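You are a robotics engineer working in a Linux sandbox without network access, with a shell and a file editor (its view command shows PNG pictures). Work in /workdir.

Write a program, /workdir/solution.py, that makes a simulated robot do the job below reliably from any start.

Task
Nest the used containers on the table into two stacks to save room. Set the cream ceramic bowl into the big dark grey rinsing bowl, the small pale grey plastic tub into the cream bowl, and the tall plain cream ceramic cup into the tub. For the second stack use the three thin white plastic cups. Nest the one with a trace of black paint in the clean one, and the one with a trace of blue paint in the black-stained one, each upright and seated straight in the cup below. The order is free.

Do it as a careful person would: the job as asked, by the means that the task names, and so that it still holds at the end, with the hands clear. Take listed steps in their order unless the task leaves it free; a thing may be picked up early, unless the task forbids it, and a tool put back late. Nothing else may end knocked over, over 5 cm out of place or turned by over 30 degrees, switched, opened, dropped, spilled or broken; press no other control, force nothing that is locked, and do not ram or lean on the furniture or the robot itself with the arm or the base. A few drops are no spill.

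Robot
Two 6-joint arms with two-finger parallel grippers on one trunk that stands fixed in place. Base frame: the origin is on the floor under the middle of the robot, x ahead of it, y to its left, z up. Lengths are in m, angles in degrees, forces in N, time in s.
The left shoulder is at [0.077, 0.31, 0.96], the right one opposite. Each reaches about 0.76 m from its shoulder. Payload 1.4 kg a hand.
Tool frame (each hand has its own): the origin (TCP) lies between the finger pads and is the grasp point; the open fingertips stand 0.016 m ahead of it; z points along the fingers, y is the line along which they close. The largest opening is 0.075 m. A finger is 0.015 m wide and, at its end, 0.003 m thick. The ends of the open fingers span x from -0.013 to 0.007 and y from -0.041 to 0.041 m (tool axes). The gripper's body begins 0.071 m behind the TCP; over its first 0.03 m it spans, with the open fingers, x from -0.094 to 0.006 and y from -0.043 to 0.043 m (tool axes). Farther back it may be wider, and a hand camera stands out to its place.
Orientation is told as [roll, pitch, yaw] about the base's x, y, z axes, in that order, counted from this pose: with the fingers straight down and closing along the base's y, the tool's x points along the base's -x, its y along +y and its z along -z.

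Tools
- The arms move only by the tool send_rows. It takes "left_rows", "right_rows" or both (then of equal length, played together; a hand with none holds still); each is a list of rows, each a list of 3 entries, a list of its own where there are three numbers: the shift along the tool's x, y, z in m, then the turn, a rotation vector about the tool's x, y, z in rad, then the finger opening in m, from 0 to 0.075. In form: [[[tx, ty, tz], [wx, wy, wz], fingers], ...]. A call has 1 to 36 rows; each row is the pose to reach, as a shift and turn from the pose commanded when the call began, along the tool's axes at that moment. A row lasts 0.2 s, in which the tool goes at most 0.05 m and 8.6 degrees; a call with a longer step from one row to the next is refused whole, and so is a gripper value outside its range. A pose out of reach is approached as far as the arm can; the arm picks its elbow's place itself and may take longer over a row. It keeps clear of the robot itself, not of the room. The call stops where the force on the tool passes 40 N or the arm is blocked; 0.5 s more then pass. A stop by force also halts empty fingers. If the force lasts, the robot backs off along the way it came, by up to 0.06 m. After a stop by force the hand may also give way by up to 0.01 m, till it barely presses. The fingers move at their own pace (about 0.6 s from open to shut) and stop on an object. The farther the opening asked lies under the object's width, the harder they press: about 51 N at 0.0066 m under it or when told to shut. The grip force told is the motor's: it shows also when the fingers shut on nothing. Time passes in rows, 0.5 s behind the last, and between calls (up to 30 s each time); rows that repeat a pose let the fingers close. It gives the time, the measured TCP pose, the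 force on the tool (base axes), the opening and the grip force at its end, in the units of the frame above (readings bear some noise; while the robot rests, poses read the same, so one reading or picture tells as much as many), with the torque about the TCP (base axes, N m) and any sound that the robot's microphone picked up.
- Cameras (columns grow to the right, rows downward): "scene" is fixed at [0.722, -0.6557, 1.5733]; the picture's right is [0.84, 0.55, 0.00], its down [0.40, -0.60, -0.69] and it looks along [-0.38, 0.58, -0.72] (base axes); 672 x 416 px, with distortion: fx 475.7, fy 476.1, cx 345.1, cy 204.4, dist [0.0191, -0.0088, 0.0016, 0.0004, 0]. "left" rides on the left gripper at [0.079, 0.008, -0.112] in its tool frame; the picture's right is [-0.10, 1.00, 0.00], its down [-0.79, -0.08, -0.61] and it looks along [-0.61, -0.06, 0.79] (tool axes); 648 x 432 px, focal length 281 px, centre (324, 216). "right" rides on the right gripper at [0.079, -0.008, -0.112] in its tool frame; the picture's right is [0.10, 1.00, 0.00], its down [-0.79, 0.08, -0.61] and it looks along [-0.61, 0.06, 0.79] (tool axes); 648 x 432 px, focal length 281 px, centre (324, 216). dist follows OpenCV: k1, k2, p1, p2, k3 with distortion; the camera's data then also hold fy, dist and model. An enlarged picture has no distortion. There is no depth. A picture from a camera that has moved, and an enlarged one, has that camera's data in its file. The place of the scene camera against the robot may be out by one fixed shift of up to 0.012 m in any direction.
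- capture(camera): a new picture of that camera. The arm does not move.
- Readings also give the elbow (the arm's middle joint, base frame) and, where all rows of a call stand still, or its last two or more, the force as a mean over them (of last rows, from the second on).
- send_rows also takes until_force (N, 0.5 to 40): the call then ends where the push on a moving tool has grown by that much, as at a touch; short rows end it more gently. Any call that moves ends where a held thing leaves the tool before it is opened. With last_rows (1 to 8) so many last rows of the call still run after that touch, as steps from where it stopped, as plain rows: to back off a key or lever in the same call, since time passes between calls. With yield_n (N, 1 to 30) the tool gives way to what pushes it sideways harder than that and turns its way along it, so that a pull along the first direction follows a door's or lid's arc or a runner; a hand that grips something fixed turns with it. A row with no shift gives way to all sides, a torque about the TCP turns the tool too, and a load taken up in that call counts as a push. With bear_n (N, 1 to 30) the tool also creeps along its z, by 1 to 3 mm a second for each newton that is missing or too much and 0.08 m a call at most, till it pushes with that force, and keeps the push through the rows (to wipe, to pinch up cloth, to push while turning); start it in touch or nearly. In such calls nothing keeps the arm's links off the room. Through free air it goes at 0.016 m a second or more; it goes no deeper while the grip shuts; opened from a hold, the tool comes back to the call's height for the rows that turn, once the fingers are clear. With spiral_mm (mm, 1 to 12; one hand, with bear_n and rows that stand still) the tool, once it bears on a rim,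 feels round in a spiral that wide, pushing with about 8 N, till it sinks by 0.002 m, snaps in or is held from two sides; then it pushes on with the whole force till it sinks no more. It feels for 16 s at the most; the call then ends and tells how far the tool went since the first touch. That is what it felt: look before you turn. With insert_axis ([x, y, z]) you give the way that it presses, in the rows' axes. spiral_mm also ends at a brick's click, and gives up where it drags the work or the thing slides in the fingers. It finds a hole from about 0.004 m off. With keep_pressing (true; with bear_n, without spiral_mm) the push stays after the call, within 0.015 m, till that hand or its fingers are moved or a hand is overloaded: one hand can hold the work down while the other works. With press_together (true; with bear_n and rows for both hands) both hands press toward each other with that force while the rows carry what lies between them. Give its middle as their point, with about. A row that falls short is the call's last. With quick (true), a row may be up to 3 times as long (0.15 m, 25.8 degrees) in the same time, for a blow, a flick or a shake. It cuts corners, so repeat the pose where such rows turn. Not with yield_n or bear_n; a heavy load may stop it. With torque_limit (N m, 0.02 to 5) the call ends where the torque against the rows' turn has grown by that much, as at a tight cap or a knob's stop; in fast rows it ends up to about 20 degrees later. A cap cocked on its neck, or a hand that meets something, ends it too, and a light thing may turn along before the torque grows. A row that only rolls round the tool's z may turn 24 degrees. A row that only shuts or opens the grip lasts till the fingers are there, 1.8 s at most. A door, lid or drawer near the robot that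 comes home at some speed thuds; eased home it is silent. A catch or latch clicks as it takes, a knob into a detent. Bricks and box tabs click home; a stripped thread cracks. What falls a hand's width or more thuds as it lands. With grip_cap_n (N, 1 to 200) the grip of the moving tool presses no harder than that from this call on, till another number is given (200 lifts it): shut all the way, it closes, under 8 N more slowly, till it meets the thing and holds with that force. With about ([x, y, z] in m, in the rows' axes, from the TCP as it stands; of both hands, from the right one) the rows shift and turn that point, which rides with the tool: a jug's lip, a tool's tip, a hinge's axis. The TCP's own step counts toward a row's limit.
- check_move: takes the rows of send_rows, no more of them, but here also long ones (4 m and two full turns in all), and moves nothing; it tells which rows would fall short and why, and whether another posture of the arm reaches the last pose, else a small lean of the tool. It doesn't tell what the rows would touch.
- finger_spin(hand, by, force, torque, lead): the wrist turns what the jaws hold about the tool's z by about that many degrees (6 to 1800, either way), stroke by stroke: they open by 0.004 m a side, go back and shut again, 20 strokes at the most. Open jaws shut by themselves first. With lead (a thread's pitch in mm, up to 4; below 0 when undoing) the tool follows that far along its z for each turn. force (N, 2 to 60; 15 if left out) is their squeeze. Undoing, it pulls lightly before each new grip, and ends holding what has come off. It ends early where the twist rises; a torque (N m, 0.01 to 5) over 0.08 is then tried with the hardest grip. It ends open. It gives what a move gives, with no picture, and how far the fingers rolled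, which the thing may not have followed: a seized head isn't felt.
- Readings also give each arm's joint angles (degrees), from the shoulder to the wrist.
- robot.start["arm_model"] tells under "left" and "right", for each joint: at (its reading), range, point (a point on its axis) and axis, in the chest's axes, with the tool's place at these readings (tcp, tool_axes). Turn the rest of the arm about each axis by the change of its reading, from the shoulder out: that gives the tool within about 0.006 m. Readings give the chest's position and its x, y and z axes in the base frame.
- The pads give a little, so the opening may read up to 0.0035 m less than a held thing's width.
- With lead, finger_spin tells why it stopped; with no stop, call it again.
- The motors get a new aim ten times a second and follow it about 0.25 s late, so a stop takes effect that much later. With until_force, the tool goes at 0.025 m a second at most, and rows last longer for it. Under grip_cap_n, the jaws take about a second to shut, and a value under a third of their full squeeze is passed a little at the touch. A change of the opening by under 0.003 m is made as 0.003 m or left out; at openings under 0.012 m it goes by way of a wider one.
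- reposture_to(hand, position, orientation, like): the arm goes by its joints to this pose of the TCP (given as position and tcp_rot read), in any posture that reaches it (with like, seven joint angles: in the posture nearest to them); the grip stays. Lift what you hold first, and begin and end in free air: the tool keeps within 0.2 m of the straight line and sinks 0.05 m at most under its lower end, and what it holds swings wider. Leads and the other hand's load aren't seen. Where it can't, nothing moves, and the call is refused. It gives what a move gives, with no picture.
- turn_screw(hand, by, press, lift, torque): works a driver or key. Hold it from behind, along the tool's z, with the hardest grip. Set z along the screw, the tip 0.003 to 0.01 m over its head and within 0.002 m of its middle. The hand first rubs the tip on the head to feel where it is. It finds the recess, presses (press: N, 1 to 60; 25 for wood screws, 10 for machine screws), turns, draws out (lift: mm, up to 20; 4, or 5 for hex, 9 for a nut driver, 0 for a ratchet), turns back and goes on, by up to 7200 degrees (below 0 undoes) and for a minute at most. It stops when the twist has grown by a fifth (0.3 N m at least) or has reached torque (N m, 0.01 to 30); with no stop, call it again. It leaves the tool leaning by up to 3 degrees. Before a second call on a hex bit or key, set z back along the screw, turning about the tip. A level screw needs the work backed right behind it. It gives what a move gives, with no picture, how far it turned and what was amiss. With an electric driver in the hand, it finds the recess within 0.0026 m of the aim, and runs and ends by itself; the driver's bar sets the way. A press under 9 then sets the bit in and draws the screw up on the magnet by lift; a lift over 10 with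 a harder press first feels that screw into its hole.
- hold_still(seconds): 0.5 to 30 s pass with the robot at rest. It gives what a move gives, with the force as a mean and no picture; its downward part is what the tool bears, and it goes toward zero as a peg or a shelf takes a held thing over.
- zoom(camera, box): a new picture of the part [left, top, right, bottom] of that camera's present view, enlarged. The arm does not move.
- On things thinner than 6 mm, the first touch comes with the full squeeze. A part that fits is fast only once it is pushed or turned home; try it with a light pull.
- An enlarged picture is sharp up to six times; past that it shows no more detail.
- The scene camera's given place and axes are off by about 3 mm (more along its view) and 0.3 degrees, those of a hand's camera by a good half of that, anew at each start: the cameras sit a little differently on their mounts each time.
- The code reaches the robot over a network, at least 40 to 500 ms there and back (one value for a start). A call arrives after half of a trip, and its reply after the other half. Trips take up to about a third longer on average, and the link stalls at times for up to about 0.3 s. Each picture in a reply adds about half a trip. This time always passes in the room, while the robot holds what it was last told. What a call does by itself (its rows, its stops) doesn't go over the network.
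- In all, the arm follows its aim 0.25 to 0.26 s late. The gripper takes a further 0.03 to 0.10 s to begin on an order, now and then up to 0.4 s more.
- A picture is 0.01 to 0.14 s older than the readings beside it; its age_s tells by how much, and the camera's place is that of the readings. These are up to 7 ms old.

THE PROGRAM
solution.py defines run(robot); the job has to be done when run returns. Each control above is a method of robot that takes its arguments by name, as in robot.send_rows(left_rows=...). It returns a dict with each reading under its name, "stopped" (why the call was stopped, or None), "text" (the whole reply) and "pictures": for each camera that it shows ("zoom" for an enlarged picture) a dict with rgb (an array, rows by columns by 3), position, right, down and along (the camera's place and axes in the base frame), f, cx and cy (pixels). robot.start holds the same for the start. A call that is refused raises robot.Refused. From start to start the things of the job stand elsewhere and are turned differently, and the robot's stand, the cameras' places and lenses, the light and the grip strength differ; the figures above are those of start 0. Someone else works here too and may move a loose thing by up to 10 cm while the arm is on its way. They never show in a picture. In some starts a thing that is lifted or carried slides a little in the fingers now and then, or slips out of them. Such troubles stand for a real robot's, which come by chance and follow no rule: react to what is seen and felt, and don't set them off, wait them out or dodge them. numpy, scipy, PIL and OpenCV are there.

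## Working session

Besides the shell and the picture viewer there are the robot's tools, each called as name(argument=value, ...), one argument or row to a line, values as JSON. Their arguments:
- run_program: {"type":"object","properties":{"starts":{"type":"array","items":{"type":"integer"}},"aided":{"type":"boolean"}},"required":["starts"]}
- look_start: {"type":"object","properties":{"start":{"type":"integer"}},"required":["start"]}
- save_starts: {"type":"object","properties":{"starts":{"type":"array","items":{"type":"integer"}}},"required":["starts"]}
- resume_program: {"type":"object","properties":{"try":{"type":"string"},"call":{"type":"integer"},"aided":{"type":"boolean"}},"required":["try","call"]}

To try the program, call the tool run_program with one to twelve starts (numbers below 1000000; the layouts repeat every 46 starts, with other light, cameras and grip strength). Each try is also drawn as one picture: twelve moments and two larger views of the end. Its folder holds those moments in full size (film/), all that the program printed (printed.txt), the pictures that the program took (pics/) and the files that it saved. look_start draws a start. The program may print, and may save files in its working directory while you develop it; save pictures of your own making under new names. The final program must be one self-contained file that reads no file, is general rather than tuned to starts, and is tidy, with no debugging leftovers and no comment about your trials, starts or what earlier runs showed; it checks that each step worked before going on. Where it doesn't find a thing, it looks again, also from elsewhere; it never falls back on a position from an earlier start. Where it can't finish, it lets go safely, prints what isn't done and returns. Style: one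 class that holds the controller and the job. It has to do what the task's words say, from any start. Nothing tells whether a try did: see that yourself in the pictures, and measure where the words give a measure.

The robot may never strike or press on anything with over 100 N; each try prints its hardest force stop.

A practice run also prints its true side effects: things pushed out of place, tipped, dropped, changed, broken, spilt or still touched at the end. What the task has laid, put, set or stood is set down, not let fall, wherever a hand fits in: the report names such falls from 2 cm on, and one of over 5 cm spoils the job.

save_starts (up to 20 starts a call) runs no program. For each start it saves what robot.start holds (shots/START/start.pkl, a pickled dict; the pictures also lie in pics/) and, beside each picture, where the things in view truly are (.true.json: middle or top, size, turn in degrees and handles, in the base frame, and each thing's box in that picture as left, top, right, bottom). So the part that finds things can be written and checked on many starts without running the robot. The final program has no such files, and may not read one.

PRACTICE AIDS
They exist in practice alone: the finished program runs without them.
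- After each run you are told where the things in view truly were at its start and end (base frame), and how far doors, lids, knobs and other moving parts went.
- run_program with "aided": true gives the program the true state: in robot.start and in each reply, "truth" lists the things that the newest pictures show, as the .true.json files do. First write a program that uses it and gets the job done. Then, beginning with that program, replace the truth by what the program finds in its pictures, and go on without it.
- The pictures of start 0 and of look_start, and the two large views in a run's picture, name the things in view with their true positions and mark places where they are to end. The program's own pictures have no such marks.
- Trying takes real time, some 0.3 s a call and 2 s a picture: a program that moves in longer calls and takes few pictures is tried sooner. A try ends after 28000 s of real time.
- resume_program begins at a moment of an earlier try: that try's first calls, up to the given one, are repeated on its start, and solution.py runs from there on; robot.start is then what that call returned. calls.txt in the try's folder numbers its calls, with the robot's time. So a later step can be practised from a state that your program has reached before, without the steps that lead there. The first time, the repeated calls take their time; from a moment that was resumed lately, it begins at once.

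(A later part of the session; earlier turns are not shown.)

```bash
cd /workdir && wc -l src/*.py && cat src/a_base.py src/c_arm.py
```

```text
  142 src/a_base.py
  329 src/b_vision.py
  186 src/c_arm.py
  199 src/d_head.py
  270 src/e_see.py
  343 src/f_job.py
  133 src/z_dev.py
 1602 total
"""Nest the containers on the table into two stacks.

Every container is a known shape of revolution.  Its outline is fitted to the edges in the pictures: the
scene camera gives a map of the table, the hand cameras tie each arm to that map and show how a thing
sits in the fingers.  A container is carried by a pinch on its wall, just under the rim.
"""
from collections import Counter
from itertools import product

import cv2
import numpy as np
from scipy.linalg import block_diag
from scipy.ndimage import maximum_filter
from scipy.spatial.transform import Rotation

TABLE = 0.75
UP = np.array([0.0, 0.0, 1.0])
TOOL_DOWN = np.diag([-1.0, 1.0, -1.0])
HANDS = ("left", "right")
WORK_AREA = ((0.12, 0.98), (-0.8, 0.8))


class Record:
    """Named values; two records are equal only if they are the same one."""

    def __init__(self, **values):
        self.__dict__.update(values)


def shape(profile, inner, oval=1.0, pinch=0.0, seat=0.0):
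    """A container's shape, told in mm.

    profile is the outside as (radius, height) from the rim to the foot, inner the radius inside the rim,
    pinch how far the fingers reach down the wall, and seat how far the foot stands above that of its host.
    """
    wall = np.array(profile) / 1000.0
    height = wall[0, 1]
    wall[:, 1] -= height
    return Record(wall=wall, radius=wall[0, 0], height=height, inner=inner / 1000.0, oval=oval,
                  pinch=pinch / 1000.0, seat=seat / 1000.0)


SHAPES = {
    "basin": shape([(107.8, 63), (93.5, 60), (70, 0)], 91.5, oval=0.785),
    "bowl": shape([(70, 55), (68, 44), (63.5, 31), (55.5, 19), (45, 10), (33, 4), (28, 0)], 67.2, pinch=24, seat=12),
    "tub": shape([(49.8, 59.5), (43.4, 2), (41.6, 0)], 48.2, pinch=22, seat=15),
    "mug": shape([(42, 88.5), (40.3, 14), (38.8, 6), (35, 0)], 36.7, pinch=22, seat=4),
    "cup": shape([(33.9, 54.7), (27.5, 1), (26.5, 0)], 32.7, pinch=18, seat=31),
}


# ---------------------------------------------------------------------------------------------- geometry

def unit(v):
    return v / np.maximum(np.linalg.norm(v, axis=-1, keepdims=True), 1e-12)


def turn(vector):
    return Rotation.from_rotvec(np.reshape(vector, (-1, 3))).as_matrix().reshape(np.shape(vector) + (3,))


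def turn_of(matrix):
    return Rotation.from_matrix(matrix.reshape(-1, 3, 3)).as_rotvec().reshape(matrix.shape[:-1])


def frame(position, axes=np.eye(3)):
    position = np.asarray(position, float)
    out = np.zeros(np.broadcast_shapes(position.shape[:-1], axes.shape[:-2]) + (4, 4))
    out[..., :3, :3], out[..., :3, 3], out[..., 3, 3] = axes, position, 1.0
    return out


def inverse(pose):
    return np.linalg.inv(pose)


def apply(pose, points):
    """Points after one rigid move, or after each of many."""
    shift = pose[:3, 3] if pose.ndim == 2 else pose[..., None, :3, 3]
    return points @ np.swapaxes(pose[..., :3, :3], -1, -2) + shift


def motion(twist, pivot):
    """The rigid move that turns by twist[3:] about the pivot and then shifts by twist[:3]."""
    axes = turn(twist[..., 3:])
    return frame(pivot + twist[..., :3] - axes @ pivot, axes)


def nudged(pose, twist):
    """A pose turned on the spot and shifted, both in the base's axes."""
    return frame(pose[..., :3, 3] + twist[..., :3], turn(twist[..., 3:]) @ pose[..., :3, :3])


def shifted(pose, shift):
    return frame(pose[..., :3, 3] + shift, pose[..., :3, :3])


def twist_between(start, end):
    """The twist by which start is nudged into end."""
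    return np.concatenate([end[..., :3, 3] - start[..., :3, 3],
                           turn_of(end[..., :3, :3] @ np.swapaxes(start[..., :3, :3], -1, -2))], -1)


def box_points(x, y, z):
    return np.stack(np.meshgrid(x, y, z), -1).reshape(-1, 3)


def lean_of(pose):
    """Degrees by which a container's axis is off the vertical."""
    return np.degrees(np.arccos(np.clip(pose[2, 2], -1, 1)))


def body(kind, pose):
    """A container; the pose has its origin in the middle of the rim and its z along the axis."""
    return Record(kind=kind, shape=SHAPES[kind], pose=pose, name=kind, host=None, paint=None)


def apart(one, other):
    return np.linalg.norm(one.pose[:2, 3] - other.pose[:2, 3])


def ring(form, radius, z, count=72):
    angle = np.linspace(0, 2 * np.pi, count, endpoint=False)
    return np.stack([radius * np.cos(angle), radius * form.oval * np.sin(angle), np.full(count, z)], -1)


def radial(thing, points):
    """Distance from the axis (an oval is made round) and height over the rim of points."""
    local = apply(inverse(thing.pose), points)
    return np.hypot(local[..., 0], local[..., 1] / thing.shape.oval), local[..., 2]


def wall_radius(form, z):
    return np.interp(z, form.wall[::-1, 1], form.wall[::-1, 0])


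def foot_of(thing):
    return apply(thing.pose, -UP * thing.shape.height)


def moved(things, move):
    return [body(thing.kind, move @ thing.pose) for thing in things]


# --------------------------------------------------------------------------------------- gripper and arm

# A finger in slices along the tool's z: z, least x, greatest x, thickness.
FINGER = np.array([[0.016, -0.005, 0.007, 0.003], [0.006, -0.012, 0.008, 0.0045], [-0.005, -0.020, 0.009, 0.007],
                   [-0.020, -0.030, 0.011, 0.011], [-0.034, -0.041, 0.012, 0.016], [-0.047, -0.060, 0.013, 0.020],
                   [-0.060, -0.087, 0.015, 0.023], [-0.074, -0.087, 0.015, 0.023]])
FINE_FINGER = np.stack([np.interp(np.linspace(0, 5, 16), range(len(FINGER)), c) for c in FINGER.T], 1)
# The gripper's body, its motor, and the camera on its stalk.
HOUSING = np.concatenate([box_points(np.linspace(-0.094, 0.015, 5), np.linspace(-0.046, 0.046, 5), [-0.1, -0.068]),
                          box_points([-0.085, -0.003], [-0.04, 0.0, 0.04], [-0.135, -0.17, -0.2]),
                          *[box_points([x], [-0.019, 0.0, 0.019], [z]) for x, z in
                            ((0.025, -0.133), (0.05, -0.128), (0.071, -0.118), (0.087, -0.106), (0.099, -0.123),
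                             (0.084, -0.136))]])


def finger_points(side, width, slices=FINE_FINGER, count=3):
    z, back, front, thick = (column[:, None, None] for column in slices.T)
    x = back + (front - back) * np.linspace(0, 1, count)[:, None]
    y = side * (width / 2 + thick * np.array([0.0, 1.0]))
    return np.stack(np.broadcast_arrays(x, y, z), -1).reshape(-1, 3)


def both_fingers(width):
    return np.concatenate([finger_points(side, width) for side in (-1, 1)])


def skin(form):
    """Points all over the outside of a container."""
    return np.concatenate([ring(form, wall_radius(form, z), z, 20) for z in np.linspace(0, -form.height, 5)])


def clearance(points, things):
    """Least distance from each set of points to the walls and floors of containers."""
    least = np.full(points.shape[:-2], 1.0)
    for thing in things:
        form = thing.shape
        r, z = radial(thing, points)
        near = (r < form.radius + 0.06) & (z < 0.05)
        corners = np.vstack([form.wall, [0.0, -form.height]])
        lines = np.diff(corners, axis=0)
        offset = np.stack([r[near], z[near]], -1)[:, None] - corners[:-1]
        share = np.clip((offset * lines).sum(-1) / (lines ** 2).sum(-1), 0, 1)
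        gaps = np.full(r.shape, 0.05)
        gaps[near] = np.linalg.norm(offset - share[..., None] * lines, axis=-1).min(-1) * form.oval
        gaps -= (r < wall_radius(form, z)) * min(form.radius - form.inner, 0.003)
        least = np.minimum(least, gaps.min(-1))
    return least


def flare_of(form):
    return np.arctan2(form.radius - wall_radius(form, -form.pinch), form.pinch)


def up_the_wall(thing, tool):
    """The direction in which the fingers leave a container's wall."""
    out = unit(apply(inverse(thing.pose), tool[:3, 3]) * [1, 1, 0])
    return thing.pose[:3, :3] @ unit(UP + out * np.tan(flare_of(thing.shape)))


def pinch(form, side, tilt, depth, skew=0.0):
    """The tool's pose, in a container's frame, that holds the wall, and the opening that the wall takes up.

    side says which finger is outside, tilt leans the fingers forward in the plane of the wall, and depth is
    how far they reach down it.  skew turns them out of that plane, so that they meet the wall's near side.
    """
    flare = flare_of(form)
    out, down = np.array([np.cos(flare), 0, -np.sin(flare)]), -np.array([np.sin(flare), 0, np.cos(flare)])
    level = np.cross(side * out, down)
    c, s = np.cos(np.radians(tilt)), np.sin(np.radians(tilt))
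    x, _, z = finger_points(1, 0.0, count=12).T
    along, deep = c * x - s * z, s * x + c * z
    patch = along[deep > deep.max() - depth]
    width = form.radius - np.sqrt(form.inner ** 2 - min(np.ptp(patch) / 2, 0.9 * form.inner) ** 2)
    middle = [form.radius, 0, 0] - out * width / 2
    place = middle + down * (depth - deep.max()) - level * (patch.min() + patch.max()) / 2
    tool = frame(place, np.column_stack([c * level + s * down, side * out, c * down - s * level]))
    skew = np.radians(skew)
    return motion(np.r_[0, 0, 0, -side * skew * UP], middle) @ tool, width + np.ptp(patch) * np.sin(skew)


def cover(view, points, margin):
    """Mark the hull of the points as not clear in the view."""
    if (apply(inverse(view.pose), points)[:, 2] > 0.005).all():
        hull = cv2.convexHull(np.rint(np.clip(project(view, points), -20000, 20000)).astype(np.int32))
        cv2.fillPoly(view.clear, [hull], 0)
        cv2.polylines(view.clear, [hull], True, 0, int(2 * margin + 1))


def cover_gripper(view, tool, width):
    margin = 3 + 0.012 * view.focal[0]
    for side in (-1, 1):
        for k in range(len(FINGER) - 1):
            cover(view, apply(tool, finger_points(side, width, FINGER[k:k + 2])), margin)
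    half = max(0.046, width / 2 + 0.023)
    cover(view, apply(tool, box_points([-0.094, 0.015], [-half, half], [-0.1, -0.068])), margin)


def arm_links(start, hand):
    """Link lengths and joint ranges, from the description that the robot gives."""
    told = start["arm_model"][hand]
    used = [0, 1, 3, 4, 5, 6]
    base, shoulder, elbow, wrist, side, last = np.array(told["point"])[used]
    x, _, z = np.array(told["tool_axes"])
    crossing = last + z * np.dot(side - last, z)
    upper, fore = elbow - shoulder, wrist - elbow
    bend = np.arccos(np.dot(unit(upper), unit(fore)))
    return Record(foot=np.array([base[0], base[1], shoulder[2]]) + start["chest position"],
                  shoulder=np.linalg.norm((shoulder - base)[:2]), upper=np.linalg.norm(upper),
                  fore=np.linalg.norm(fore), wrist=np.linalg.norm(crossing - wrist),
                  crook=np.radians(told["at"][3]) - bend, tool_length=np.dot(told["tcp"] - crossing, z),
                  tool_offset=np.dot(told["tcp"] - crossing, x), range=np.array(told["range"])[used],
                  sense=-1 if hand == "left" else 1)


def posture(links, tools):
    """The arm, elbow up, at tool poses: its joints' angles (degrees), places and axes, and the spare reach."""
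    x, z = tools[..., :3, 0], tools[..., :3, 2]
    crossing = tools[..., :3, 3] - links.tool_length * z - links.tool_offset * x
    outward = unit((crossing - links.foot) * [1, 1, 0])
    hinge = np.cross(UP, outward)

    def in_plane(angle):
        return np.sin(angle)[..., None] * outward + np.cos(angle)[..., None] * UP

    swing = np.arctan2(outward[..., 1], outward[..., 0])
    pitch = np.arctan2((z * outward).sum(-1), z[..., 2]) % (2 * np.pi)
    shoulder, wrist = links.foot + links.shoulder * outward, crossing - links.wrist * in_plane(pitch)
    out, high = ((wrist - shoulder) * outward).sum(-1), (wrist - shoulder)[..., 2]
    span, upper, fore = np.hypot(out, high), links.upper, links.fore
    bend = np.arccos(np.clip((span ** 2 - upper ** 2 - fore ** 2) / (2 * upper * fore), -1, 1))
    lift = np.arctan2(out, high) - np.arctan2(fore * np.sin(bend), upper + fore * np.cos(bend))
    elbow = bend + links.crook
    sway = np.pi / 2 - links.sense * np.arcsin(np.clip((z * hinge).sum(-1), -1, 1))
    pin = in_plane(pitch + np.pi / 2)
    roll = np.arctan2((np.cross(pin, x) * z).sum(-1), (pin * x).sum(-1))
    angles = np.stack([links.sense * swing, lift, elbow, pitch - lift - elbow, sway, links.sense * roll], -1)
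    places = np.broadcast_arrays(links.foot, shoulder, shoulder + upper * in_plane(lift), wrist, crossing, crossing)
    return Record(angles=np.degrees(angles), places=np.stack(places, -2), swing=swing, outward=outward,
                  axes=np.stack(np.broadcast_arrays(UP, hinge, hinge, hinge, pin, z), -2), spare=upper + fore - span)


def shortfall(value, wanted):
    """A cost that grows from 0 to 1 as a value drops from what is wanted to 0, and is endless under that."""
    return np.where(value < 0, np.inf, np.clip(1 - value / wanted, 0, 1) ** 2)


def strain(links, tools):
    """How awkward tool poses are for the arm; endless where it can't take them."""
    arm = posture(links, tools)
    room = np.minimum(arm.angles - links.range[:, 0], links.range[:, 1] - arm.angles).min(-1)
    twisted = ((arm.angles[..., 4] - 90) / 90) ** 2 + (arm.angles[..., 5] / 150) ** 2
    return shortfall(room - 2, 15) + 2 * shortfall(arm.spare - 0.003, 0.03) + twisted


def blend(start, end, shares):
    """Poses on the straight way between two."""
    return nudged(start, np.asarray(shares)[:, None] * twist_between(start, end))


def swing_between(links, start, end, count=25):
    """Poses on the way between two that goes round the arm's first joint."""
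    swings = [posture(links, pose).swing for pose in (start, end)]
    ends = [motion(np.r_[0, 0, 0, -swing * UP], links.foot) @ pose for swing, pose in zip(swings, (start, end))]
    twists = np.outer(np.linspace(*swings, count), np.r_[0, 0, 0, UP])
    return motion(twists, links.foot) @ blend(*ends, np.linspace(0, 1, count))


def paced(way, step, degrees):
    """Poses, one for each row, that run along a way with a soft start and stop."""
    twists = twist_between(way[:-1], way[1:])
    rows = np.maximum(np.linalg.norm(twists[:, :3], axis=1) / step,
                      np.linalg.norm(twists[:, 3:], axis=1) / np.radians(degrees))
    run = np.r_[0, np.cumsum(rows + 1e-9)]
    count = np.arange(int(run[-1]) + 2)
    speed = np.minimum(np.minimum(count + 1, count[::-1] + 1), 2)
    at = np.interp(np.cumsum(speed) / speed.sum() * run[-1], run, np.arange(len(way)))
    index = np.minimum(at.astype(int), len(way) - 2)
    return nudged(way[index], (at - index)[:, None] * twists[index])


def heading(yaw, tilt):
    """Tool axes that lean the fingers by tilt (degrees) from straight down toward the direction yaw (rad)."""
    yaw, tilt = np.broadcast_arrays(yaw, np.radians(tilt))
    return turn(yaw[..., None] * UP) @ turn(tilt[..., None] * np.array([0.0, -1.0, 0.0])) @ TOOL_DOWN
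```

```bash
cd /workdir && cat src/d_head.py
```

```text
# ------------------------------------------------------------------------------------------ the controller

KINDS = ("basin", "bowl", "tub", "mug", "cup", "cup", "cup")
JOB = (("black cup", "clean cup"), ("blue cup", "black cup"), ("bowl", "basin"), ("tub", "bowl"), ("mug", "tub"))
# Spread of what the readings don't tell: six joint offsets, a shift of the whole arm, and a local rest.
LOCAL_ERROR = doubt_of(0.002, 0.45)
ARM_ERROR = block_diag(np.diag(np.radians([0.4, 0.4, 1.0, 3.5, 2.0, 3.0]) ** 2), np.eye(3) * 0.012 ** 2, LOCAL_ERROR)
TILTS = (20, 10, 30, 0, 40, 50, 55, 60, 65, 70)
APPROACH_GAP = 0.03
RELEASE_GAPS = (0.026, 0.018, 0.012)
EMPTY_WIDTH = 0.0012
TRAVEL_HEIGHT = TABLE + 0.19
# Metres and degrees for each row.
BRISK, CAREFUL, GENTLE = (0.036, 6.5), (0.022, 5.0), (0.008, 2.5)


class Setback(Exception):
    """A step didn't turn out as it should."""


class Nester:
    """Drives the two arms and does the job."""

    def __init__(self, robot):
        self.robot = robot
        self.last = robot.start
        self.things = []
        self.lost = [[standing(kind)] for kind in KINDS]
        self.whole_scene = None
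        self.searched = False
        self.scene_shift = np.zeros(3)
        self.arms = [self.make_arm(hand) for hand in HANDS]

    def make_arm(self, hand):
        arm = Record(hand=hand, links=arm_links(self.last, hand), opening=0.075, load=None, grip=None, origin=None,
                     error=np.zeros(len(ARM_ERROR)), doubt=ARM_ERROR.copy(), tied=False, parked=False)
        arm.seen_at = self.reading(arm)
        arm.mount = inverse(arm.seen_at) @ make_view(self.last["pictures"][hand]).pose
        return arm

    # ------------------------------------------------------------------------------- where the hands are

    def reading(self, arm):
        axes = Rotation.from_euler("xyz", self.last[arm.hand + "_tcp_rot"], degrees=True).as_matrix()
        return frame(self.last[arm.hand + "_position"], axes @ TOOL_DOWN)

    def width(self, arm):
        return self.last[arm.hand + "_width"]

    @staticmethod
    def nearness(arm, readings):
        """How much of the local error that was seen last still holds at these poses."""
        twist = twist_between(arm.seen_at, readings)
        return np.exp(-np.linalg.norm(twist[..., :3], axis=-1) / 0.2 - np.linalg.norm(twist[..., 3:], axis=-1))

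    def error_slopes(self, arm, readings):
        """The twist of the tool that each of the arm's errors makes."""
        joints = posture(arm.links, readings)
        swung = np.concatenate([np.cross(joints.axes, readings[..., None, :3, 3] - joints.places), joints.axes], -1)
        shift = np.broadcast_to(np.eye(6, 3), readings.shape[:-2] + (6, 3))
        local = self.nearness(arm, readings)[..., None, None] * np.eye(6)
        return np.concatenate([np.swapaxes(swung, -1, -2), shift, local], -1)

    def on_map(self, arm, readings):
        return nudged(readings, self.error_slopes(arm, readings) @ arm.error)

    def as_read(self, arm, tools):
        """What the arm would read with its tool at these poses on the map."""
        readings = tools
        for _ in range(3):
            readings = nudged(tools, -self.error_slopes(arm, readings) @ arm.error)
        return readings

    def tool(self, arm):
        return self.on_map(arm, self.reading(arm))

    # --------------------------------------------------------------------------------------------- moving

    def send(self, arm, readings):
        """Play poses as rows.  They count from where the tool is read, so its lag is made up for.

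        False if the rows ended early only because the opened fingers came off a thing.
        """
        origin = self.reading(arm)
        arm.parked = False
        for first in range(0, len(readings), 36):
            part = readings[first:first + 36]
            rows = [[step[:3, 3].tolist(), turn_of(step[:3, :3]).tolist(), float(arm.opening)]
                    for step in inverse(origin) @ part]
            self.last = self.robot.send_rows(**{arm.hand + "_rows": rows})
            origin, stopped = part[-1], self.last["stopped"]
            if arm.load:
                arm.load.pose = self.tool(arm) @ arm.grip
                if self.width(arm) < EMPTY_WIDTH:
                    self.give_up_place(arm.load, "slipped out of the fingers")
            if stopped and (arm.load or "left the tool" not in stopped):
                raise Setback(f"the {arm.hand} hand was {stopped}")
            if stopped:
                return False
        return True

    def follow(self, arm, way, pace):
        """Go along poses on the map."""
        readings = self.as_read(arm, np.array(way))
        while not self.send(arm, paced(np.concatenate([[self.reading(arm)], readings]), *pace)):
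            gaps = np.linalg.norm(twist_between(self.reading(arm), readings), axis=1)
            readings = readings[gaps.argmin():]

    def settle(self, arm, goal, tolerance=0.001, tries=4):
        """Correct small misses, which the joints' friction leaves."""
        for _ in range(tries):
            miss = twist_between(self.tool(arm), goal)
            if np.linalg.norm(miss[:3]) < tolerance and np.linalg.norm(miss[3:]) < 10 * tolerance:
                break
            self.follow(arm, [goal], GENTLE)

    def open_to(self, arm, opening):
        arm.opening = opening
        self.send(arm, np.array([self.reading(arm)] * 4))

    def within_reach(self, arm, tools):
        """The poses, drawn toward the arm where they lie beyond its reach."""
        for _ in range(3):
            joints = posture(arm.links, self.as_read(arm, tools))
            tools = shifted(tools, joints.outward * np.minimum(joints.spare - 0.006, 0)[..., None])
        return tools

    def standing_things(self, *but):
        held = [arm.load for arm in self.arms]
        return [thing for thing in self.things if thing not in held and thing not in but]

    def routes(self, arm, start, goal):
        """Ways between two poses, each as legs up, across and down; the lowest come first."""
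        middle = swing_between(arm.links, start, goal, 3)[1]
        outward = posture(arm.links, middle).outward
        neutral = frame(arm.links.foot + 0.38 * outward, heading(np.arctan2(outward[1], outward[0]), 30.0))
        crossings = [swing_between(arm.links, start, goal)]
        if not arm.load:
            crossings.append(np.concatenate([swing_between(arm.links, start, neutral, 13),
                                             swing_between(arm.links, neutral, goal, 13)]))
        far = np.linalg.norm(start[:2, 3] - goal[:2, 3]) > 0.15
        lowest = TRAVEL_HEIGHT if self.lost or (far and not arm.load) else min(start[2, 3], goal[2, 3])
        for across in crossings:
            for height in lowest + np.arange(0, 0.15, 0.015):
                raised = shifted(across, np.maximum(height - across[:, 2, 3], 0)[:, None] * UP)
                raised = self.within_reach(arm, raised)
                yield [blend(start, raised[0], [0.5, 1]), raised, blend(raised[-1], goal, [0.5, 1])]

    def travel(self, arm, goal):
        """Go through free air to a pose, no higher than is needed to clear what stands on the way."""
        for other in self.arms:
            if other is not arm and not other.parked and not other.load:
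                self.park(other)
        self.take_route(arm, goal)

    def headroom(self, arm, tools):
        """How far the gripper and its load keep off the containers and off what may lie on the table."""
        points = np.concatenate([HOUSING, both_fingers(arm.opening)[::3]])
        if arm.load:
            points = np.concatenate([points, apply(arm.grip, skin(arm.load.shape))])
        points = apply(tools, points)
        return np.minimum(clearance(points, self.standing_things()), points[..., 2].min(-1) - TABLE - 0.012)

    def take_route(self, arm, goal):
        best, least = None, np.inf
        for legs in self.routes(arm, self.tool(arm), goal):
            unreachable = np.isinf(strain(arm.links, self.as_read(arm, legs[1][1:-1]))).sum()
            cost = max(0.024 - self.headroom(arm, legs[1]).min(), 0) + 0.01 * unreachable
            if cost < least - 0.002:
                best, least = legs, cost
            if least < 0.002:
                break
        for leg in best:
            if np.abs(twist_between(self.tool(arm), leg[-1])).max() > 0.008:
                self.follow(arm, leg, CAREFUL if arm.load else BRISK)

    def rise(self, arm, height):
        goal = self.within_reach(arm, shifted(self.tool(arm), height * UP))
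        self.follow(arm, [goal], GENTLE)
        if goal[2, 3] - self.tool(arm)[2, 3] > 0.008:
            self.follow(arm, [goal], GENTLE)

    def stand_back(self, arm, tool):
        """A free pose behind this one, from where the camera sees what is under it, and past the load."""
        ahead = unit(-tool[:3, 0] * [1, 1, 0])
        aside = unit(tool[:3, 1] * [1, 1, 0]) * (-np.sign(arm.grip[1, 3]) if arm.load else 0)
        steps = box_points([0.1, 0.07, 0.04, 0.0], [0.07, 0.035, 0.0], [0.0, 0.03, 0.06])
        tools = self.within_reach(arm, shifted(tool, steps @ np.array([-ahead, aside, UP])))
        cost = strain(arm.links, self.as_read(arm, tools)) + 4 * shortfall(self.headroom(arm, tools) - 0.012, 0.02)
        return tools[np.argmin(np.minimum(cost, 100) + steps @ [-12, -10, 10])]

    def park(self, arm):
        """Swing an arm aside, out of the way of the other one and of the scene camera."""
        yaw = -arm.links.sense * np.radians(75)
        place = arm.links.foot + [0.27 * np.cos(yaw), 0.27 * np.sin(yaw), 0.06]
        self.take_route(arm, self.on_map(arm, frame(place, heading(yaw, 5.0))))
        arm.parked = True
```

```bash
cd /workdir && cat src/e_see.py
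```

```text
    # --------------------------------------------------------------------------------------------- seeing

    def scene_view(self, box=None):
        if box is None:
            view = make_view(self.robot.capture(camera="scene")["pictures"]["scene"])
        else:
            view = make_view(self.robot.zoom(camera="scene", box=[int(v) for v in box])["pictures"]["zoom"])
        view.pose = shifted(view.pose, self.scene_shift)
        cube = box_points(*[[-0.028, 0.028]] * 3)
        for arm in self.arms:
            tool = self.tool(arm)
            cover_gripper(view, tool, self.width(arm))
            cover(view, apply(tool, HOUSING[HOUSING[:, 0] < 0.02]), 2)
            places = posture(arm.links, tool).places
            for one, other in zip(places[:4], places[1:5]):
                cover(view, np.concatenate([one + cube, other + cube]), 2)
        return view

    def close_up(self, point, radius):
        """An enlarged scene picture of what lies round a point; None where the camera doesn't see it."""
        whole = self.whole_scene
        middle = project(whole, point)
        if np.any(middle < 0) or np.any(middle > whole.size):
            return None
        half = radius * whole.focal[0] / np.linalg.norm(point - whole.pose[:3, 3])
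        half = np.clip(half / whole.size[1], 1 / 12, 1 / 2) * whole.size
        middle = np.clip(middle, half, whole.size - half)
        return self.scene_view(np.r_[middle - half, middle + half])

    def close_up_of(self, thing):
        return self.close_up(thing.pose[:3, 3] - UP * thing.shape.height / 3, thing.shape.radius + 0.03)

    def look(self, arm):
        """Take a picture with a hand's camera, and by it tie the arm to the map and check its load."""
        view = make_view(self.robot.capture(camera=arm.hand)["pictures"][arm.hand])
        reading = view.pose @ inverse(arm.mount)
        kept = np.r_[np.ones(9), np.full(6, min(self.nearness(arm, reading), 0.9))]
        arm.error, arm.doubt, arm.seen_at = arm.error * kept, arm.doubt * np.outer(kept, kept), reading
        arm.doubt[9:, 9:] += (1 - kept[-1] ** 2) * LOCAL_ERROR
        tool = self.on_map(arm, reading)
        view.pose = tool @ arm.mount
        cover_gripper(view, tool, self.width(arm))
        if arm.load:
            self.measure_grip(arm, view, tool)
        slopes = self.error_slopes(arm, reading)
        doubt = slopes @ arm.doubt @ slopes.T
        held = [arm.load] if arm.load else []
        result = locate(view, self.standing_things(), held, doubt, tool[:3, 3])
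        if result.support > (0.35 if arm.tied else 0.45) and result.count > (30 if arm.tied else 150):
            gain = arm.doubt @ slopes.T @ np.linalg.inv(doubt)
            arm.error = arm.error - gain @ result.twist
            arm.doubt = arm.doubt + gain @ (result.doubt - doubt) @ gain.T
            arm.tied = True
            tool = self.on_map(arm, reading)
            view.pose = tool @ arm.mount
        if arm.load:
            arm.load.pose = tool @ arm.grip
        view.result = result
        return view

    def measure_grip(self, arm, view, tool):
        """See how the load sits in the fingers."""
        arm.load.pose = tool @ arm.grip
        axes = block_diag(tool[:3, :3], tool[:3, :3])
        doubt = axes @ doubt_of([0.004, 0.002, 0.004], [3, 6, 4]) @ axes.T
        result = locate(view, [arm.load], self.things, doubt, tool[:3, 3])
        if result.support < 0.42:
            result = locate(view, [arm.load], self.things, 6 * doubt, tool[:3, 3])
        view.grip_result = result
        if result.support > 0.42:
            arm.load.pose = result.move @ arm.load.pose
            arm.grip = inverse(tool) @ arm.load.pose

    def stack_of(self, thing):
        """A thing and all that stand in it."""
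        return [thing] + [t for guest in self.things if guest.host is thing for t in self.stack_of(guest)]

    @staticmethod
    def base_of(thing):
        while thing.host:
            thing = thing.host
        return thing

    def check_place(self, view, thing):
        """Whether the view shows a thing's stack where the map has it (None if it can't tell); refines the map."""
        stack = self.stack_of(self.base_of(thing))
        result = locate(view, stack, self.things, doubt_of([0.004, 0.004, 0.0015], [0.3, 0.3, 3]))
        view.place_result = result
        if result.count < 25:
            return None
        if result.support < 0.4:
            return False
        for member in stack:
            member.pose = result.move @ member.pose
        if len(stack) > 1:
            self.measure(view, stack[-1], doubt_of(0.001, [1, 1, 0.1]))
        return True

    def measure(self, view, thing, doubt):
        """Fit one thing by itself; False if the view doesn't show it well."""
        result = locate(view, [thing], self.things, doubt)
        view.measure_result = result
        if result.count < 50 or result.support < 0.5:
            return False
        thing.pose = result.move @ thing.pose
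        return True

    def confirm(self, arm, thing):
        """Look whether a thing still stands in its place."""
        if self.check_place(self.look(arm), thing) is False:
            self.give_up_place(self.base_of(thing), "is no longer where it was")

    def viewpoint(self, point, distance=0.25, steepest=25, arms=None, around=0):
        """An arm and a pose from which its camera sees a point from high above."""
        best = None
        for arm in arms or self.arms:
            tilt, slant, yaw = box_points(np.arange(0, 61, 10), np.arange(steepest, 71, 5), [-25, -12, 0, 12, 25]).T
            way = point - arm.links.foot
            bearing = np.arctan2(way[1], way[0]) + np.radians(yaw + around)
            sight = -(heading(bearing, slant)[..., 2])
            axes = heading(bearing, tilt)
            tools = frame(point + distance * sight - axes @ arm.mount[:3, 3], axes)
            off = slant - tilt
            cost = strain(arm.links, self.as_read(arm, tools)) + slant / 25 + ((off - 20) / 15) ** 2 \
                + np.where((off < 10) | (off > 40) | (tools[:, 2, 3] < TABLE + 0.135), np.inf, 0) + 0.3 * arm.parked
            if best is None or cost.min() < best[0]:
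                best = cost.min(), arm, tools[cost.argmin()]
        if np.isinf(best[0]):
            return self.viewpoint(point, distance + 0.08, steepest, arms, around) if distance < 0.6 else None
        return best[1:]

    def look_at(self, point, **options):
        """Move a hand to where its camera sees a point, and look; None if no hand gets there."""
        found = self.viewpoint(point, **options)
        if found is None:
            return None
        if not found[0].tied:
            self.tie(found[0])
            found = self.viewpoint(point, **options)
        return found and self.look_from(*found)

    def look_from(self, arm, pose):
        arm.opening = 0.075
        self.travel(arm, pose)
        return self.look(arm)

    def tie(self, arm):
        """Find out an arm's errors from views of the whole map."""
        places = np.array([thing.pose[:3, 3] for thing in self.standing_things()])
        nearest = places[np.argsort(np.linalg.norm(places - arm.links.foot, axis=1))]
        for point, distance in ((nearest[:4].mean(0), 0.34), (nearest[:2].mean(0), 0.28), (places.mean(0), 0.4)):
            found = None if arm.tied else self.viewpoint(point, distance, arms=[arm])
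            if found:
                self.look_from(*found)
        if not arm.tied:
            raise Setback(f"the {arm.hand} hand's camera doesn't show the containers")

    # ------------------------------------------------------------------------------------------ searching

    def give_up_place(self, thing, why):
        """Take a thing, with what stands in it, off the map, and break off the step."""
        stack = self.stack_of(thing)
        for arm in self.arms:
            if arm.load is thing:
                arm.load = None
        self.things = [other for other in self.things if other not in stack]
        self.lost.append(stack)
        self.searched, thing.host = False, None
        if len(stack) == 1:
            thing.pose = stood_up(thing.pose, thing.shape, thing.pose[:3, 3] + UP)
        raise Setback(f"the {thing.name} {why}")

    def has_room(self, guess):
        return all(apart(guess, t) > 0.9 * (guess.shape.radius * guess.shape.oval + t.shape.radius * t.shape.oval)
                   for t in self.standing_things())

    def identify(self, view, stack):
        """The move that lays a guessed stack on what the view shows; None if it shows no such stack."""
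        result = locate(view, stack, self.things, doubt_of([0.005, 0.005, 0.006], [0.3, 0.3, 8]))
        stack = moved(stack, result.move)
        if result.count > 60 and result.support > (0.55 if len(stack) == 1 else 0.48) \
                and abs(foot_of(stack[0])[2] - TABLE) < 0.02 and self.has_room(stack[0]) \
                and has_its_colour(view, stack[-1], self.things + stack[:-1]):
            return result.move
        return None

    def search(self, view, area=WORK_AREA, enlarge=False):
        """Put those of the lost containers on the map that a view shows."""
        guesses = [guess for stack in self.lost for guess in candidates(view, stack, 4, area, self.standing_things())]
        tried = []
        for guess in sorted(guesses, key=lambda g: -g.support):
            stack = moved(guess.stack, guess.move)
            again = any(t.kind == stack[0].kind and apart(t, stack[0]) < 0.004 for t in tried)
            if guess.stack in self.lost and guess.support > 0.3 and self.has_room(stack[0]) and not again:
                tried.append(stack[0])
                near = self.close_up_of(stack[0]) if enlarge else view
                move = self.identify(near, stack) if near else None
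                if move is not None:
                    for thing in guess.stack:
                        thing.pose, thing.seen_in = move @ guess.move @ thing.pose, near
                    self.regain(guess.stack)

    def regain(self, stack):
        self.lost.remove(stack)
        self.things += stack

    def search_in_hosts(self, view):
        """Look whether a lost container has fallen into another one."""
        for thing in [stack[0] for stack in self.lost if len(stack) == 1]:
            for host in self.standing_things():
                takes_it = host.shape.radius >= thing.shape.radius and self.stack_of(host) == [host]
                if takes_it and thing not in self.things and apart(thing, host) < host.shape.radius + 0.04:
                    guess = body(thing.kind, self.seat(thing, host))
                    result = locate(view, [guess], self.things, doubt_of(0.012, [12, 12, 0.1]))
                    guess.pose = result.move @ guess.pose
                    if result.count > 60 and result.support > 0.55 and guess.pose[2, 3] > host.pose[2, 3] - 0.02 \
                            and np.linalg.norm(guess.pose[:3, 3] - host.pose[:3, 3]) > 0.01 * (thing.kind == host.kind):
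                        thing.pose = guess.pose
                        thing.host = host if self.is_seated(thing, host) else None
                        self.regain(next(stack for stack in self.lost if stack[0] is thing))

    def survey(self):
        """Make the map."""
        for arm in self.arms:
            self.park(arm)
        self.whole_scene = self.scene_view()
        self.search(self.whole_scene, enlarge=True)
        if self.things:
            self.scene_shift = UP * np.median([TABLE - foot_of(thing)[2] for thing in self.things])
            self.whole_scene.pose = shifted(self.whole_scene.pose, self.scene_shift)
        for thing in self.things:
            view = thing.seen_in
            view.pose = shifted(view.pose, self.scene_shift)
            thing.pose = stood_up(shifted(thing.pose, self.scene_shift), thing.shape, view.pose[:3, 3])
            thing.paint = paint_in(view, thing, self.things) if thing.kind == "cup" else None

    def search_views(self):
        """Views in which to look for what is lost, each with its area: first near by, then from everywhere."""
        places = [stack[0].pose[:3, 3] for stack in self.lost if stack[0].pose[:2, 3].any()]
        areas = [[(middle - 0.14, middle + 0.14) for middle in place[:2]] for place in places]
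        for place, area in zip(places, areas):
            for arm in self.arms:
                if arm.tied and not arm.parked:
                    yield self.look(arm), area, False
                    self.take_route(arm, self.stand_back(arm, self.tool(arm)))
                    yield self.look(arm), area, False
            yield self.close_up(place, 0.17), area, True
        for arm in self.arms:
            if arm.load:
                self.put_down(arm)
        for place, area in zip(places, areas):
            yield self.look_at(place, distance=0.3), area, False
        for arm in self.arms:
            self.park(arm)
        self.whole_scene = self.scene_view()
        yield self.whole_scene, WORK_AREA, True
        for x, y, _ in box_points([0.35, 0.65], [-0.45, -0.15, 0.15, 0.45], [0]):
            yield self.close_up(np.array([x, y, TABLE]), 0.2), [(x - 0.22, x + 0.22), (y - 0.18, y + 0.18)], True
        for x, y, _ in box_points([0.42, 0.68], [-0.4, -0.13, 0.13, 0.4], [0]):
            yield self.look_at(np.array([x, y, TABLE]), distance=0.36), [(x - 0.3, x + 0.3), (y - 0.3, y + 0.3)], False

    def find_lost(self):
        for view, area, enlarge in self.search_views():
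            if view:
                self.search(view, area, enlarge)
                self.search_in_hosts(view)
            if not self.lost:
                break
        self.searched = True
```

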